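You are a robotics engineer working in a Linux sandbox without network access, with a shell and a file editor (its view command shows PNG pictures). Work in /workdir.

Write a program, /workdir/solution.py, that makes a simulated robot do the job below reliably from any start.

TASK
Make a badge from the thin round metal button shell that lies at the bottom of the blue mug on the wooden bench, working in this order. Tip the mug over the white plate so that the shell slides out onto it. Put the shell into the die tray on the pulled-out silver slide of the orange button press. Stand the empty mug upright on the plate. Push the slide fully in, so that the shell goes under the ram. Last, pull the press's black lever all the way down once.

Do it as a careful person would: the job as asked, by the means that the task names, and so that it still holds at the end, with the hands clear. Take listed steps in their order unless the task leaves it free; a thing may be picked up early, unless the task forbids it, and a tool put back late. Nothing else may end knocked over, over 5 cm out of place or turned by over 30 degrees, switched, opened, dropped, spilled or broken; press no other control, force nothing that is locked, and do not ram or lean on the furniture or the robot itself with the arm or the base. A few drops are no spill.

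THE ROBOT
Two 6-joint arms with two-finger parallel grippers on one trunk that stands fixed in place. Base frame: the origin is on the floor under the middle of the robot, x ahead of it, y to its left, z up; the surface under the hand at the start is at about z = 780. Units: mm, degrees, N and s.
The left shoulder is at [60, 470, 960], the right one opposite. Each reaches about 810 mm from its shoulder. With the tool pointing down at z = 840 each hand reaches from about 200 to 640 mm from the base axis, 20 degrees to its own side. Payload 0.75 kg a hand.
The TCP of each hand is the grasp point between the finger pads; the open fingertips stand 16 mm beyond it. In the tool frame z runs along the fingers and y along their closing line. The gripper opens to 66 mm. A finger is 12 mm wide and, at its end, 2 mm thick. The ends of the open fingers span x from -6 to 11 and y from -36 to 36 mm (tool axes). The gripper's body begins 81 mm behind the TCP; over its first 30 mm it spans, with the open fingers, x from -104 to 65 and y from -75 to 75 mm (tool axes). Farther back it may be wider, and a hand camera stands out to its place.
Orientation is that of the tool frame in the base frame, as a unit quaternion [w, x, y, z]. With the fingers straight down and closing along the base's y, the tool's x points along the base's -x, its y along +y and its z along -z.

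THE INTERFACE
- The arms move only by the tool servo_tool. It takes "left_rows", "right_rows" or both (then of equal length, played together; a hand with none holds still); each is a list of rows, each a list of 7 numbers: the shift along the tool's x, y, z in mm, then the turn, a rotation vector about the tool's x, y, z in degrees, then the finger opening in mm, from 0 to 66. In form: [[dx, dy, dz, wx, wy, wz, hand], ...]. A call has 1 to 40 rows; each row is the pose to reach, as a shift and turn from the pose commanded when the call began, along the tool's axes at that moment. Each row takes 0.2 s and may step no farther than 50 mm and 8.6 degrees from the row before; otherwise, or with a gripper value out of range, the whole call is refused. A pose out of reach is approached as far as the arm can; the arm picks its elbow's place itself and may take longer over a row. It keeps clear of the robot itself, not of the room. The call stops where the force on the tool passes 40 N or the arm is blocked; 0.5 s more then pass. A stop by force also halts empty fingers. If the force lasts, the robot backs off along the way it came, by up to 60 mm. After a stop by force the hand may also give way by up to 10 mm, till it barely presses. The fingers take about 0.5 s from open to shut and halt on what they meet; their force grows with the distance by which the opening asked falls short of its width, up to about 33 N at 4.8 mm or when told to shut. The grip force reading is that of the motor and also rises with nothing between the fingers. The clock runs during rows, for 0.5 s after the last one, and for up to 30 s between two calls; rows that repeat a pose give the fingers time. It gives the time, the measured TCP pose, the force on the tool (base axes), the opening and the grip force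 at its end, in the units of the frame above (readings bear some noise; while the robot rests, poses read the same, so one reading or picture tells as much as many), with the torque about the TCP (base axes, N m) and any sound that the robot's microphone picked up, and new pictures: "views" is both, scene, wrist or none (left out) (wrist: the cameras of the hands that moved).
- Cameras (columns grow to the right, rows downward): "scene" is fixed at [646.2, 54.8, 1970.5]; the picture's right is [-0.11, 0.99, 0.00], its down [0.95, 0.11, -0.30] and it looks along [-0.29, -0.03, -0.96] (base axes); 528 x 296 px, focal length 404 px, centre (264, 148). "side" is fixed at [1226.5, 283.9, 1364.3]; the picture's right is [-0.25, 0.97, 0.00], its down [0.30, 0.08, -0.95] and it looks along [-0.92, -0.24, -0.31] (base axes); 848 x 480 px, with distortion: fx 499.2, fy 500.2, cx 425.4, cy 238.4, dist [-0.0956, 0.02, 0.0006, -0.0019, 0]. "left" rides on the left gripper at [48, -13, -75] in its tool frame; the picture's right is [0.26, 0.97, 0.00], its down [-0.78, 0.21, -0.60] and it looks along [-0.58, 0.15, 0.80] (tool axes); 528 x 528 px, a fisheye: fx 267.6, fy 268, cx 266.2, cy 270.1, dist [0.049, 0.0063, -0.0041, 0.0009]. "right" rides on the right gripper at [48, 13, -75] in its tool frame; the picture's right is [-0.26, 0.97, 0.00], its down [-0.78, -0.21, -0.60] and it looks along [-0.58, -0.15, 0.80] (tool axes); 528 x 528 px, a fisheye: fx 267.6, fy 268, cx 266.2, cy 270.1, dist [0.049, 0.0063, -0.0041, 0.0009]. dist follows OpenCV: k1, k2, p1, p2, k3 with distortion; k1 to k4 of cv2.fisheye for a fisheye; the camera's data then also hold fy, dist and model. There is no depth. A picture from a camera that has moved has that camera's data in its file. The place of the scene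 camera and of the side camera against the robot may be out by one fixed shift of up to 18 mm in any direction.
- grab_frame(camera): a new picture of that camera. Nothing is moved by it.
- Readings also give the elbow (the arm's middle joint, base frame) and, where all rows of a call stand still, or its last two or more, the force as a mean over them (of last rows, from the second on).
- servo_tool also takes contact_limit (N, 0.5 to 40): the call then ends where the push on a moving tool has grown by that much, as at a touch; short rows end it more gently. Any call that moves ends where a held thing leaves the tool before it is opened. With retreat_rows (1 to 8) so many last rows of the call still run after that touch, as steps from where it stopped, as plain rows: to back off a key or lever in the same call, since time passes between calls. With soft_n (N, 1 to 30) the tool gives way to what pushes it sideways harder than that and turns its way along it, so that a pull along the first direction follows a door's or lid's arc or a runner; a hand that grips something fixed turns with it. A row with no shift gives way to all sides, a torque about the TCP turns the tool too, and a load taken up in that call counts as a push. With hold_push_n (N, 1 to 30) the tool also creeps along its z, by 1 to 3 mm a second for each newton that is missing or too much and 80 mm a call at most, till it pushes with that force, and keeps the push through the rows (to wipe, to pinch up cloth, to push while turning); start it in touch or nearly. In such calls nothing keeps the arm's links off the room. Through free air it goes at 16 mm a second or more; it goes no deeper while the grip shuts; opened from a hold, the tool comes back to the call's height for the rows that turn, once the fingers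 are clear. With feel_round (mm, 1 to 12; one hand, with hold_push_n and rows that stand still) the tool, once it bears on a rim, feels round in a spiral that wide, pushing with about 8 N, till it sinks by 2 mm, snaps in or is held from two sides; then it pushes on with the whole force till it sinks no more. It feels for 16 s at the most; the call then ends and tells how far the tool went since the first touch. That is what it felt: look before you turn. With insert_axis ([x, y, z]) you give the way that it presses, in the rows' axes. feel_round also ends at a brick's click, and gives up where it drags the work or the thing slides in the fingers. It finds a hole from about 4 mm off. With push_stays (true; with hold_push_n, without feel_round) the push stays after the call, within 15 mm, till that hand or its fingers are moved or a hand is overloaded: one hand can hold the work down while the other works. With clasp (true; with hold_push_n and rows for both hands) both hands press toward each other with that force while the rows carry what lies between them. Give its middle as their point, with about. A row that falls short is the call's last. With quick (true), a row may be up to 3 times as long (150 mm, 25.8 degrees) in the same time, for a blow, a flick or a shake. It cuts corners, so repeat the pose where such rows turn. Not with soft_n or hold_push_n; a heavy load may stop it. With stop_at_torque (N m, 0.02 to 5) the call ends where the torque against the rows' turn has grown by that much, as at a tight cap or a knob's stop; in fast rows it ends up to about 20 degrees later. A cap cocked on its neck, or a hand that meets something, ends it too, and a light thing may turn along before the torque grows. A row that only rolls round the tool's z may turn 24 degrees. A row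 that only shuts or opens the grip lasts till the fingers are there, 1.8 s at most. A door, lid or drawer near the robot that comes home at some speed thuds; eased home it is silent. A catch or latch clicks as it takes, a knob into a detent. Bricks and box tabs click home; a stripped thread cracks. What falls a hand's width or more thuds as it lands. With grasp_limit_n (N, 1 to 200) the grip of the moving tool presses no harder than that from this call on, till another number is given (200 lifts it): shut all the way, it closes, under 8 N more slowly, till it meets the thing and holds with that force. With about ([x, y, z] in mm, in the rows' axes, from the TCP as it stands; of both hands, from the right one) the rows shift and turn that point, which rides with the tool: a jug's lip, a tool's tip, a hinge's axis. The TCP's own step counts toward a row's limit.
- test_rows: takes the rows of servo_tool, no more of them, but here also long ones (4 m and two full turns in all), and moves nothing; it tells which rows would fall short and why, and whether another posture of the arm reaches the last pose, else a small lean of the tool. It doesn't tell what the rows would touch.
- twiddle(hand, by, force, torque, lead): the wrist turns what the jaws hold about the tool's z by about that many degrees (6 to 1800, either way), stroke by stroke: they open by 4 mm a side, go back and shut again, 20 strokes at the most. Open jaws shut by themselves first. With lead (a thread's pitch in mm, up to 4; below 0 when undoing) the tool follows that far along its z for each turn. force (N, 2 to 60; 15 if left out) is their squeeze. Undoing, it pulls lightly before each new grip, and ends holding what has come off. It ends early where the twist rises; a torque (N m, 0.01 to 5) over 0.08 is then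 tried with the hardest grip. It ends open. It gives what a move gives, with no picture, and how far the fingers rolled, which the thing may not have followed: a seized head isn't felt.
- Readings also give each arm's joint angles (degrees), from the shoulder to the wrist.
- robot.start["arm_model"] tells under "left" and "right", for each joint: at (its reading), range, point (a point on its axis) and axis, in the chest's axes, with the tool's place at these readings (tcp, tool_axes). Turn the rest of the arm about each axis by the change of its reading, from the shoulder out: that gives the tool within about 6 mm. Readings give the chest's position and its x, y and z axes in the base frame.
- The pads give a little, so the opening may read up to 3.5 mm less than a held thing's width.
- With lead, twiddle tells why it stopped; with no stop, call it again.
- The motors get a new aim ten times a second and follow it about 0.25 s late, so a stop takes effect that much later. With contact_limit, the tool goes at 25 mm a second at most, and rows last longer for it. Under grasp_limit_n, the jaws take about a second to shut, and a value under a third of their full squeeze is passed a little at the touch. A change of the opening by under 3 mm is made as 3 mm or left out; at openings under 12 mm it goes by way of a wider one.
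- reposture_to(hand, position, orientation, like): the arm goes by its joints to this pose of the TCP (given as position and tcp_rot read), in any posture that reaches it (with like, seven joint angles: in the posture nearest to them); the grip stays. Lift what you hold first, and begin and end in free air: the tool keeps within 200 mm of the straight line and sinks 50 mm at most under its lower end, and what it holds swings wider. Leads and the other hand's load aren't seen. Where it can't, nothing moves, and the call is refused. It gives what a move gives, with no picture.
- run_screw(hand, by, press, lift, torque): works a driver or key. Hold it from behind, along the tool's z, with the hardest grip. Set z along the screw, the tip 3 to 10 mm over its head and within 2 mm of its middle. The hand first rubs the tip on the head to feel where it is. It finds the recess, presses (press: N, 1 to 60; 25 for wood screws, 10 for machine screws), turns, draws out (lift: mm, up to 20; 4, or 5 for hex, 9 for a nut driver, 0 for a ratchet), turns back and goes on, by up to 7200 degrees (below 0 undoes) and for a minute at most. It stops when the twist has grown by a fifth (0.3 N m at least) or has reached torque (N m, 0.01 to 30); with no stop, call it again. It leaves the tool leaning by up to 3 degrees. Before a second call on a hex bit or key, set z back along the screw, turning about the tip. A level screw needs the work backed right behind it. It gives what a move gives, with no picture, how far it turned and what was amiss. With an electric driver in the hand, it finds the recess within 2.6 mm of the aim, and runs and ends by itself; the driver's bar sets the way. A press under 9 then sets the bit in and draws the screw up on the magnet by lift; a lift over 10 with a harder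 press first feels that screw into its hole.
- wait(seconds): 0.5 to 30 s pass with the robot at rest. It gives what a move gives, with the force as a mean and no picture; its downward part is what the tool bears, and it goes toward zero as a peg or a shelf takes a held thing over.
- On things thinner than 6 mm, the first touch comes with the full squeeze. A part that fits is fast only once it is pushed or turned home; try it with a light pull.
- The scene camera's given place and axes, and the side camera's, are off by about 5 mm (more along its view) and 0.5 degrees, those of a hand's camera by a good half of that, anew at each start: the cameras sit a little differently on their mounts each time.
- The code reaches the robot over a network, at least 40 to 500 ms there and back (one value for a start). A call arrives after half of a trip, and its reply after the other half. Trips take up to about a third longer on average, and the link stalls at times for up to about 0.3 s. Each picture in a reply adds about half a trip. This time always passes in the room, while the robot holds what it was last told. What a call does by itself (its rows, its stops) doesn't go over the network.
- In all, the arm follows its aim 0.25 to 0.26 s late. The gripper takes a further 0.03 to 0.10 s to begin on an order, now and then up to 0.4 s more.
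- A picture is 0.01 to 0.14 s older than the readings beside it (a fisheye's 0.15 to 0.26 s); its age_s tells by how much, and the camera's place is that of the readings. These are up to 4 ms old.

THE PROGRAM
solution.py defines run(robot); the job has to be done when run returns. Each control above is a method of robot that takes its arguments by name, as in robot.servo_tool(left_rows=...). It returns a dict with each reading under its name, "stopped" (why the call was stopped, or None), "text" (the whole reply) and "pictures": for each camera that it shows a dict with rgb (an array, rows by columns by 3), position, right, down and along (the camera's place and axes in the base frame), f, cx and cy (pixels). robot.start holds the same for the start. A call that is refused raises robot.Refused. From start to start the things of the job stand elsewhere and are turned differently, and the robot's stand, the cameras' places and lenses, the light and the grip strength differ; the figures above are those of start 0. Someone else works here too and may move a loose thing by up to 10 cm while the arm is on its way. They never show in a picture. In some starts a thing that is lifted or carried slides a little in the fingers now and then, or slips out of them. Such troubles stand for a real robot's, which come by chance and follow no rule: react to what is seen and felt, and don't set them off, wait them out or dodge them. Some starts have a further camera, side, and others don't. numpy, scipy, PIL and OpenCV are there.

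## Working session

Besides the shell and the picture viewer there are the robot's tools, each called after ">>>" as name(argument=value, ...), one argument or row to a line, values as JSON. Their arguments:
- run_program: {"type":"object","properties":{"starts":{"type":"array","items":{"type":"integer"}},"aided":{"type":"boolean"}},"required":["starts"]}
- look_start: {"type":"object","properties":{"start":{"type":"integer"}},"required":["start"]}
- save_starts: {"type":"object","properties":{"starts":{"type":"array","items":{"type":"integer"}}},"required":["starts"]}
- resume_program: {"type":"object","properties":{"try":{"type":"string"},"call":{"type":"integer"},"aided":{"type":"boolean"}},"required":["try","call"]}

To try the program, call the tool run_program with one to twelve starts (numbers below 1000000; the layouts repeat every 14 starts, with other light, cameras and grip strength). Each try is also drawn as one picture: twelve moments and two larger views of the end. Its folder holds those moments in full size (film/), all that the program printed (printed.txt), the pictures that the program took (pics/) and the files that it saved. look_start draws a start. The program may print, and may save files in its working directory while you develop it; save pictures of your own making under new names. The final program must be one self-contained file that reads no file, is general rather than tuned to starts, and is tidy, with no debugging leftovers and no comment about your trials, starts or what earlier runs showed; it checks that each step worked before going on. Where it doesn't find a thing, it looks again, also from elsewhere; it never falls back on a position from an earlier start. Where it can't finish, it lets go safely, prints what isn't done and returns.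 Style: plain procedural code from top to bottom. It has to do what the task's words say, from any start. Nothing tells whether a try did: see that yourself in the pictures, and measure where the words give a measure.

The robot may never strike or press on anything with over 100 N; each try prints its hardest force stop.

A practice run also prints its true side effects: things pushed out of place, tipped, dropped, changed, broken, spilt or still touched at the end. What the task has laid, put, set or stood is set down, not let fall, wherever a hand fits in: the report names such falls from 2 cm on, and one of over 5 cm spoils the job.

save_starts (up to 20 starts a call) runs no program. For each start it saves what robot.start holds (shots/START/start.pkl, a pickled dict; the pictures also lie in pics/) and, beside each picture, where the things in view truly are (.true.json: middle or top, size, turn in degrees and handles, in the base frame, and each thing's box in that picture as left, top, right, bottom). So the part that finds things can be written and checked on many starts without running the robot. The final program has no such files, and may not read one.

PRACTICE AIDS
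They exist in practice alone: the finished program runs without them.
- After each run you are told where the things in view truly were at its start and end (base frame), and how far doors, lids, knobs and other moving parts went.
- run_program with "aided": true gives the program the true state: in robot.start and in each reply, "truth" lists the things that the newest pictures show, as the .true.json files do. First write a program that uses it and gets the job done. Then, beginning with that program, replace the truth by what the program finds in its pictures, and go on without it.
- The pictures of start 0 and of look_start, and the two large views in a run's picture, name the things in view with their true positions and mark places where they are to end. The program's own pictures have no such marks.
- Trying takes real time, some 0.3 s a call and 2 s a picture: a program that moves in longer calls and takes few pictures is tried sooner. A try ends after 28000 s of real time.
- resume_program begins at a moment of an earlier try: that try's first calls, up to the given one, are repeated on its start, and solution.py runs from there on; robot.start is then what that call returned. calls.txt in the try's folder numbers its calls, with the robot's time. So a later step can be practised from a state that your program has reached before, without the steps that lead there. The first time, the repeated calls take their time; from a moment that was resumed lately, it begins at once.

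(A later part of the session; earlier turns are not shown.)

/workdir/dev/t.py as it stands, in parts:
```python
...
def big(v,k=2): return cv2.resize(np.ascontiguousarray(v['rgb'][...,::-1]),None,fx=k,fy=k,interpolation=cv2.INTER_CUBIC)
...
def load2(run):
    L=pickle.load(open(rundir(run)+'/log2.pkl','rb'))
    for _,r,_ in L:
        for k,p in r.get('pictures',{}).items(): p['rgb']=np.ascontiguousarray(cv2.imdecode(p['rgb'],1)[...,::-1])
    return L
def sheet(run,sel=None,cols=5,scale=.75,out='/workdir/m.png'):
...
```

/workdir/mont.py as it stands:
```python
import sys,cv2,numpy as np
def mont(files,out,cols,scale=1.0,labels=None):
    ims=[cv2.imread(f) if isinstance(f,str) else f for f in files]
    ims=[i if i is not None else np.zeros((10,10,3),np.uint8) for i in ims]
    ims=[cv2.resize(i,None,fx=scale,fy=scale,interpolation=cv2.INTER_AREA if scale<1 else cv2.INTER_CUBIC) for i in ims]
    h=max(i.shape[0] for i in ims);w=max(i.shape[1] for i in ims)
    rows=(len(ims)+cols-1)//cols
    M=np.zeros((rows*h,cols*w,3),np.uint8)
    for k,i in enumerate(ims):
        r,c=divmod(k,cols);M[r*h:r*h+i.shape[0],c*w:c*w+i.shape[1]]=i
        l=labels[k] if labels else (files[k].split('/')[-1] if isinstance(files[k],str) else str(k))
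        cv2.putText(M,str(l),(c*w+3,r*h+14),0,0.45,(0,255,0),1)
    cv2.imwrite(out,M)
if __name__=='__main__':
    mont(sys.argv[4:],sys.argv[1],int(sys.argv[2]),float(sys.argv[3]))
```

```bash
cd /workdir; cut -c1-200 runs/010_start0/trace.txt | sed -E 's/TRUE.*\| slide/TRUE slide/; s/_resume//; s/ rel .*//; s/ +/ /g'; python - <<'E'
exec(open('dev/t.py').read())
sheet(10,None,6,.58)
E
```

```text
 84 t139 r /move [ 415.7 -246.7 879.8] err [-0.1 -1. -0.8] [-0.3 -0. -0.3] g0.0 F[12 10 -4] q[ 42 10 120 -42 34 -19] 
 85 t140 r /look [ 415.6 -246.7 879.8] g0.0 F[12 10 -5] q[ 42 10 120 -42 34 -19] 
 TRUE slide 99.6 | lever -0.0
 fit press_shape m0.62 [ 552.3 -239.1 813.5] n[-1.1 1.1] yaw 5
 86 t142 r /move [ 450. -244. 829.3] err [ 1.7 -0. 1.3] [ 0.1 -0.3 0.1] g0.0 F[-10 -6 5] q[ 38 20 117 -49 23 -15] 
 87 t143 r /look [ 450.3 -243.8 829.4] g0.0 F[-9 -7 6] q[ 38 20 117 -49 23 -15] 
 TRUE slide 99.6 | lever -0.0
 fit press_shape m0.66 [ 549.7 -237.8 812.3] n[-1.2 0.9] yaw 5
 88 t144 r /move [ 461.1 -242.5 821.4] err [ 0.4 -0.7 0.4] [ 0. -0.1 -0.2] g0.0 F[-10 -5 6] q[ 37 23 115 -49 23 -16] 
 89 t146 r [ 489.7 -241.4 820.8] err [-0.9 -2.1 -0.8] [-0.7 0.2 0.1] g0.0 F[-12 -8 4] q[ 35 26 109 -43 24 -25] 
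 90 t148 r [ 519.2 -238.9 820. ] err [-1.3 -2.1 -2.2] [-1. 0.4 0.1] g0.0 F[-14 -9 4] q[ 33 30 102 -37 26 -33] 
 91 t149 r /look [ 519.4 -238.9 820. ] g0.0 F[-13 -10 4] q[ 33 30 102 -37 26 -32] 
 TRUE slide 55.2 | lever -0.0
 92 t152 r [ 553.9 -237.2 819.6] err [-1.5 -3.3 -3.3] [-0.9 0.9 0.1] g0.0 F[-17 -9 3] q[ 30 34 93 -30 29 -41] 
 93 t153 r [ 568.8 -235.2 820.1] err [-1.5 -2.5 -3.1] [-0.9 0.9 -0.1] g0.0 F[-16 -10 3] q[ 30 36 89 -28 30 -44] 
 94 t154 r /look [ 569. -235.2 820.1] g0.0 F[-17 -9 3] q[ 30 36 89 -28 30 -44] 
 TRUE slide 5.5 | lever -0.0
 95 t156 r [ 574.4 -234.2 819.5] err [-5.9 -2.4 -3.9] [-0.5 1.5 -0.5] g0.0 F[-3 0 4] q[ 29 37 87 -26 31 -46] stopped in row 4 (right hand): the force on the tool passed its limit at 40 
 96 t157 r [ 574.7 -234.3 819.4] err [-15.6 -3.3 -4.2] [-0.6 1.9 -0.7] g0.0 F[2 3 6] q[ 29 37 87 -25 32 -46] stopped in row 3 (right hand): the force on the tool passed its limit at 40 
 97 t158 r /look [ 574.5 -234.3 819.4] g0.0 F[2 4 6] q[ 29 37 87 -26 32 -46] 
 TRUE slide -0.0 | lever -0.0
 98 t160 r /move [ 530. -234.3 839.9] err [-0.2 1.5 2.5] [ 0.6 -0.4 0.2] g0.0 F[15 10 -6] q[ 32 28 100 -33 27 -37] 
 99 t162 r /move [ 450.5 -241.2 892.4] err [1.2 0.3 1.7] [ 0.3 -0.7 0.4] g0.0 F[13 8 -6] q[ 38 12 115 -35 31 -31] 
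100 t163 r /look [ 450.3 -241.3 892.4] g0.0 F[13 8 -5] q[ 38 12 115 -35 31 -31] 
 TRUE slide -0.0 | lever -0.0
 fit <lambda> m0.61 [ 551.6 -242.7 812.7] n[-0.5 2.6] yaw 3
101 t165 r /move [ 456.4 -258.8 1031.6] err [-4.6 -1.6 -1.3] [0.1 0.6 0. ] g50.3 F[ 2 2 -9] q[ 39 -3 110 -41 43 -32] 
102 t167 r /move [ 518.1 -250.5 1164. ] err [-3.7 -1.3 8.9] [ 0.1 -0.5 0.1] g50.3 F[-10 -9 -8] q[ 37 -1 91 -46 45 -38] 
103 t168 r /look [ 518.2 -250.5 1164.3] g50.3 F[-11 -8 -7] q[ 37 -1 91 -46 45 -38] 
 TRUE slide -0.0 | lever -0.0
 fit <lambda> m0.98 [ 558.4 -262.2 812.8] n[-2. 3.1] yaw 1
104 t170 r /move [ 567.1 -267.3 1126.9] err [ 0.2 -1.4 -1.6] [-0. 0.1 0.1] g50.3 F[-13 -7 -4] q[ 32 6 90 -51 38 -33] 
105 t171 r /look [ 567.2 -267.3 1127.1] g50.3 F[-12 -7 -2] q[ 32 6 90 -50 38 -33] 
 TRUE slide -0.0 | lever -0.0
106 t173 r /move [ 597.4 -265.8 1109.9] err [-0.4 0.5 -2.2] [ 0.5 0.3 -0.1] g50.3 F[-14 -8 -4] q[ 30 12 86 -50 36 -33] 
107 t174 r /move [ 598.9 -266.3 1115.5] err [1.1 0. 3.4] [-0.2 -0.4 -0. ] g50.3 F[-1 -1 -8] q[ 30 12 85 -50 36 -34] 
108 t175 r /move [ 597.2 -266.4 1109.4] err [-0.6 -0.1 -2.7] [ 0.1 0.3 -0.1] g50.3 F[14 10 3] q[ 30 12 86 -50 36 -33] 
109 t176 r /move [ 597.5 -266.9 1110.2] err [-0.3 -0.6 -1.9] [ 0.1 0.1 -0.1] g50.3 F[ 2 2 -5] q[ 30 12 86 -50 36 -33] 
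110 t179 r /set_grip [ 596.8 -267.3 1108.8] g19.0 F[-6 0 -2] q[ 30 11 86 -50 36 -34] 
111 t180 r /look [ 596.8 -267.3 1108.8] g19.0 F[-4 1 -1] q[ 30 11 86 -50 36 -34] 
 TRUE slide 0.0 | lever -0.0
112 t181 r [ 572.8 -267. 1082.1] err [ 1.5 1.3 -0.5] [-0.2 -0.4 0.2] g18.7 F[19 12 1] q[ 31 8 96 -61 33 -21] 
113 t182 r /look [ 572.6 -267. 1082.1] g18.7 F[20 13 1] q[ 31 8 96 -61 33 -21] 
 TRUE slide 0.0 | lever 11.0
 goal 12 hand angle 11.9 radius 188.2
114 t184 r [ 553. -266.7 1050.7] err [1.4 3.7 2.4] [-0.2 -0.7 0.6] g18.4 F[18 13 0] q[ 33 7 104 -72 31 -8] 
115 t185 r /look [ 552.8 -266.7 1050.7] g18.4 F[18 13 -1] q[ 33 7 104 -72 31 -8] 
 TRUE slide 0.0 | lever 22.2
 goal 24 hand angle 23.1 radius 189.4
116 t187 r [ 540.6 -266.2 1019. ] err [1.1 6.4 8.3] [-0.1 -1.2 0.9] g18.4 F[1 4 9] q[ 34 8 110 -84 30 6] 
117 t188 r /look [ 540.5 -266.1 1018.6] g18.4 F[0 4 9] q[ 34 8 110 -84 30 6] 
 TRUE slide 0.0 | lever 32.5
 goal 36 hand angle 33.5 radius 190.2
118 t190 r [ 536.1 -265.6 993.7] err [0.3 8.5 9.1] [-0. -1.2 1.1] g18.0 F[-2 6 8] q[ 34 10 113 -92 30 16] 
119 t191 r /look [ 536. -265.6 993.4] g18.0 F[-2 5 8] q[ 34 10 113 -93 30 17] 
 TRUE slide -0.0 | lever 40.1
 goal 44 hand angle 41.2 radius 190.0
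120 t193 r [ 535.1 -265.2 980.7] err [-0.3 9.6 9.3] [ 0.2 -1.1 1.5] g18.0 F[-7 3 12] q[ 34 11 114 -97 30 21] 
121 t194 r /look [ 535.1 -265.2 980.6] g18.0 F[-5 5 10] q[ 34 11 115 -97 30 22] 
 TRUE slide 0.0 | lever 43.8
 goal 48 hand angle 45.1 radius 189.8
122 t196 r [ 536.5 -264.9 979.8] err [ 0.6 10.6 21.6] [ 0.4 -2.5 1.7] g17.7 F[-12 1 19] q[ 34 11 115 -101 30 26] 
123 t196 r /look [ 536.5 -264.9 979.7] g17.7 F[-12 2 18] q[ 34 11 115 -101 30 26] 
 TRUE slide 0.0 | lever 43.9
 goal 52 hand angle 45.3 radius 188.4
124 t198 r [ 540.2 -265. 977.9] err [ 2.9 11.2 32.9] [ 0.6 -3.8 1.8] g16.7 F[-13 -2 24] q[ 34 12 115 -106 31 30] 
125 t199 r /look [ 540.3 -265. 977.9] g16.7 F[-13 -2 25] q[ 34 12 115 -106 31 30] 
 TRUE slide 0.0 | lever 43.9
 goal 56 hand angle 45.9 radius 184.5
126 t200 r /relax [ 540.4 -264.7 978.4] g16.7 F[-13 -2 0] q[ 34 12 115 -106 31 30] 
127 t202 r /set_grip [ 542.5 -264.8 981.6] g50.3 F[-4 -2 -1] q[ 34 12 115 -107 31 30] 
128 t202 r /look [ 542.6 -264.8 981.8] g50.3 F[-4 -2 -2] q[ 34 12 115 -106 31 30] 
 TRUE slide 0.0 | lever 37.1
129 t205 r /move [ 480.6 -266.1 1011.8] err [2.3 0.1 2.3] [ 0.1 -0.6 0.1] g49.6 F[13 9 -4] q[ 40 1 124 -99 36 25] 
130 t206 r /look [ 480.4 -266.2 1011.8] g49.6 F[13 9 -5] q[ 40 0 124 -99 36 25] 
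 TRUE slide 0.1 | lever -0.0
```

View /workdir/m.png

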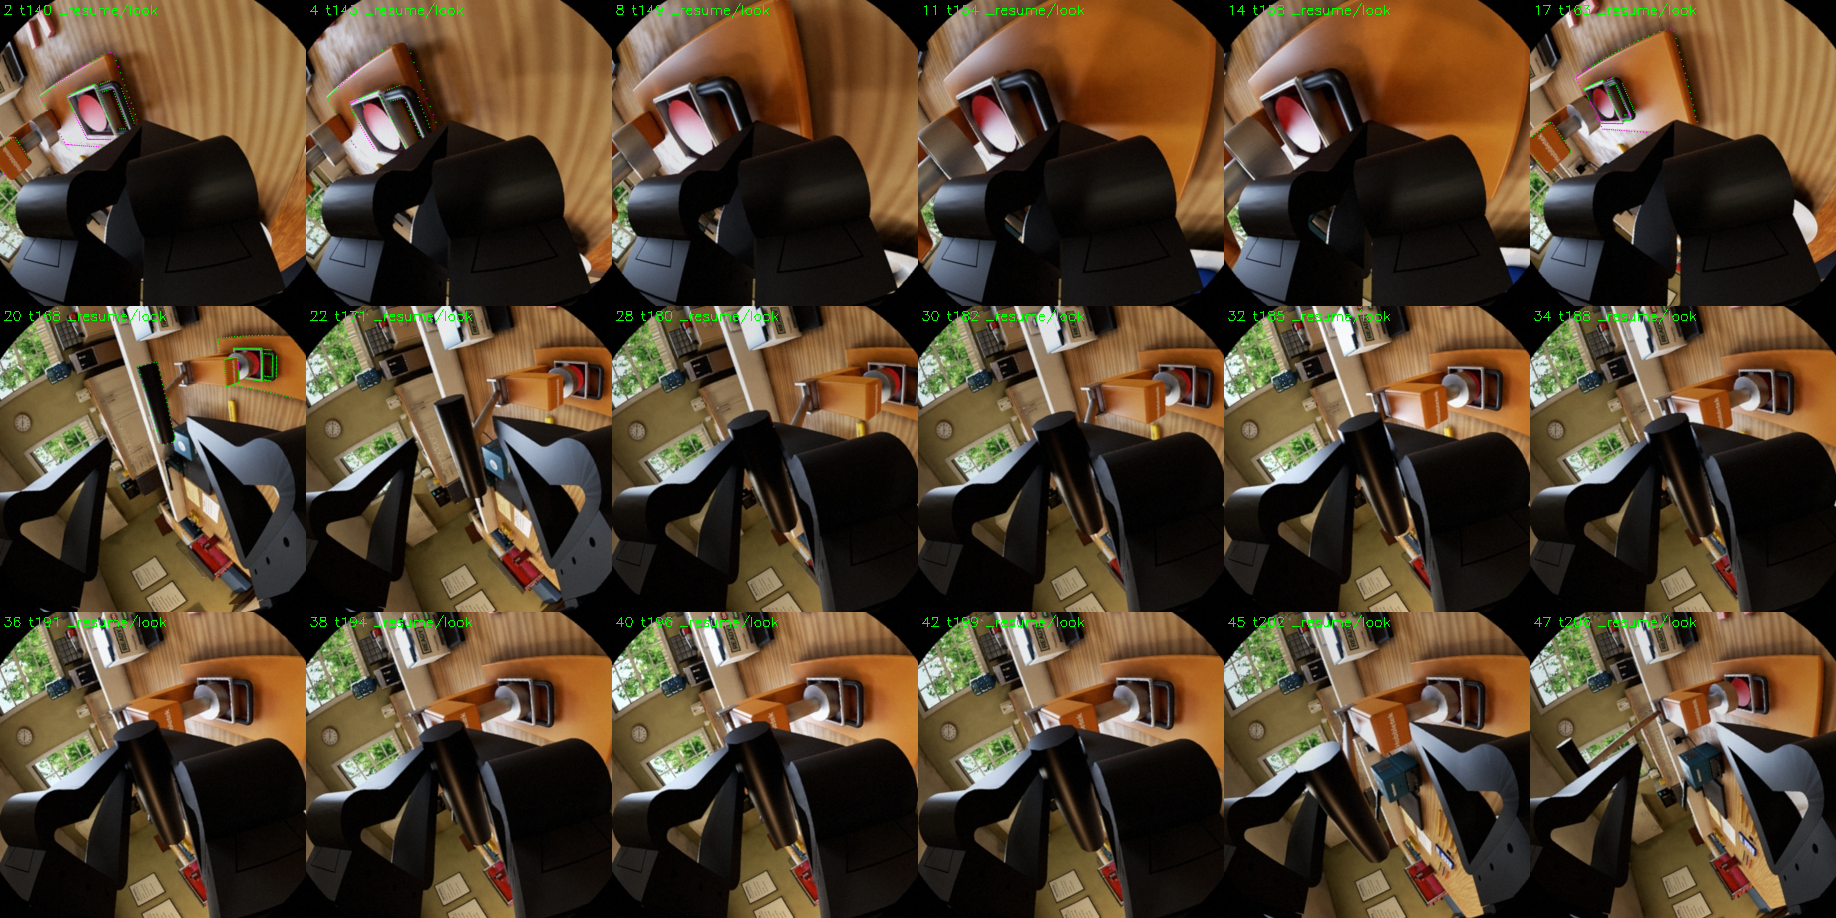

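```bash
cd /workdir; python - <<'E'
exec(open('dev/t.py').read())
L=load2(10)
for i in (17,34,36,38,40,42,45):
    T={t['name']:t for t in L[i][1]['truth']}
    print(i,[(n[-5:],T[n].get('now'),T[n]['centre'],T[n].get('foot_top_z')) for n in ('button press ram','button press lever','button shell') if n in T])
for n in ('button press ram','button press lever','button press die slide','button press','button shell'): print({t['name']:t for t in L[17][1]['truth']}.get(n))
for i in (12,13,37,39,41): print([l for l in L[i][1]['text'].split('\n') if not l.startswith(('left_','right_p','right_t','right_j','right_e','chest'))])
ims=[big(L[i][1]['pictures']['right'],4)[200:900,1100:1900] for i in (34,42)]
mont(ims,'m.png',2,.8,['',''])
E
```

```text
17 [('s ram', 0.0, [650.0, -250.0, 874.0], None), ('lever', -0.0, [632.0, -250.0, 1065.0], None), ('shell', None, [651.0, -250.0, 810.0], [807.0, 814.0])]
34 [('s ram', 22.6, [650.0, -250.0, 851.0], None), ('lever', 32.5, [589.0, -250.0, 1001.0], None), ('shell', None, [651.0, -250.0, 810.0], [807.0, 814.0])]
36 [('s ram', 27.8, [650.0, -250.0, 846.0], None), ('lever', 40.1, [585.0, -250.0, 984.0], None), ('shell', None, [651.0, -250.0, 810.0], [807.0, 814.0])]
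38 [('s ram', 30.4, [650.0, -250.0, 843.0], None), ('lever', 43.8, [583.0, -250.0, 975.0], None), ('shell', None, [651.0, -250.0, 810.0], [807.0, 814.0])]
40 [('s ram', 30.4, [650.0, -250.0, 843.0], None), ('lever', 43.9, [583.0, -250.0, 975.0], None), ('shell', None, [651.0, -250.0, 810.0], [807.0, 814.0])]
42 [('s ram', 30.5, [650.0, -250.0, 843.0], None), ('lever', 43.9, [583.0, -250.0, 974.0], None), ('shell', None, [651.0, -250.0, 810.0], [807.0, 814.0])]
45 [('s ram', 25.8, [650.0, -250.0, 848.0], None), ('lever', 37.1, [586.0, -250.0, 990.0], None), ('shell', None, [651.0, -250.0, 810.0], [807.0, 814.0])]
{'name': 'button press ram', 'centre': [650.0, -250.0, 874.0], 'moves': 'slides', 'axis': [0.0, 0.0, -1.0], 'now': 0.0, 'shut_open': [0.0, 35.0]}
{'name': 'button press lever', 'centre': [632.0, -250.0, 1065.0], 'handles': [[598.0, -250.0, 1105.0]], 'moves': 'turns', 'axis': [0.0, -1.0, 0.0], 'pivot': [720.0, -250.0, 960.0], 'now': -0.0, 'shut_open': [0.0, 48.0]}
{'name': 'button press die slide', 'centre': [641.0, -250.0, 808.0], 'handles': [[587.0, -250.0, 811.0]], 'moves': 'slides', 'axis': [-1.0, 0.0, 0.0], 'now': -0.0, 'shut_open': [0.0, 100.0]}
{'name': 'button press', 'centre': [625.0, -250.0, 875.0], 'size': [130.0, 250.0, 191.0], 'yaw': -90.0, 'tilt': 0, 'foot_top_z': [780.0, 971.0]}
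{'name': 'button shell', 'centre': [651.0, -250.0, 810.0], 'size': [56.0, 56.0, 7.0], 'yaw': -140.0, 'tilt': 180, 'foot_top_z': [807.0, 814.0]}
['t: 155.9', 'right_contact_force: [-2.8, 0.0, 3.8]', 'right_moment: [0.3, -0.18, 0.0]', 'right_finger_gap: 0.0', 'right_finger_force: 0.0', "right joints allow a turn about the tool's z of: [220.0, -130.0]", 'heard: thud', 'stops so far: 1, the hardest at 40 N', 'stopped in row 4 (right hand): the force on the tool passed its limit at 40 N (the readings are from after the stop); the commanded pose is now the measured one']
['t: 157.2', 'right_contact_force: [2.4, 2.8, 6.0]', 'right_moment: [-0.08, 0.19, -0.2]', 'right_finger_gap: 0.0', 'right_finger_force: 0.1', "right joints allow a turn about the tool's z of: [220.0, -130.0]", 'stops so far: 2, the hardest at 40 N', 'stopped in row 3 (right hand): the force on the tool passed its limit at 40 N (the readings are from after the stop); the commanded pose is now the measured one']
['t: 192.6', 'right_contact_force: [-7.3, 3.3, 11.5]', 'right_moment: [-0.05, 0.14, -0.03]', 'right_finger_gap: 18.0', 'right_finger_force: 20.0', "right joints allow a turn about the tool's z of: [150.0, -190.0]", 'stops so far: 2, the hardest at 40 N']
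['t: 195.5', 'right_contact_force: [-12.4, 0.9, 19.1]', 'right_moment: [0.01, 0.21, 0.21]', 'right_finger_gap: 17.7', 'right_finger_force: 18.6', "right joints allow a turn about the tool's z of: [150.0, -200.0]", 'stops so far: 2, the hardest at 40 N']
['t: 198.2', 'right_contact_force: [-12.7, -2.3, 24.0]', 'right_moment: [0.01, 0.49, 0.35]', 'right_finger_gap: 16.7', 'right_finger_force: 19.3', "right joints allow a turn about the tool's z of: [140.0, -200.0]", 'stops so far: 2, the hardest at 40 N']
```

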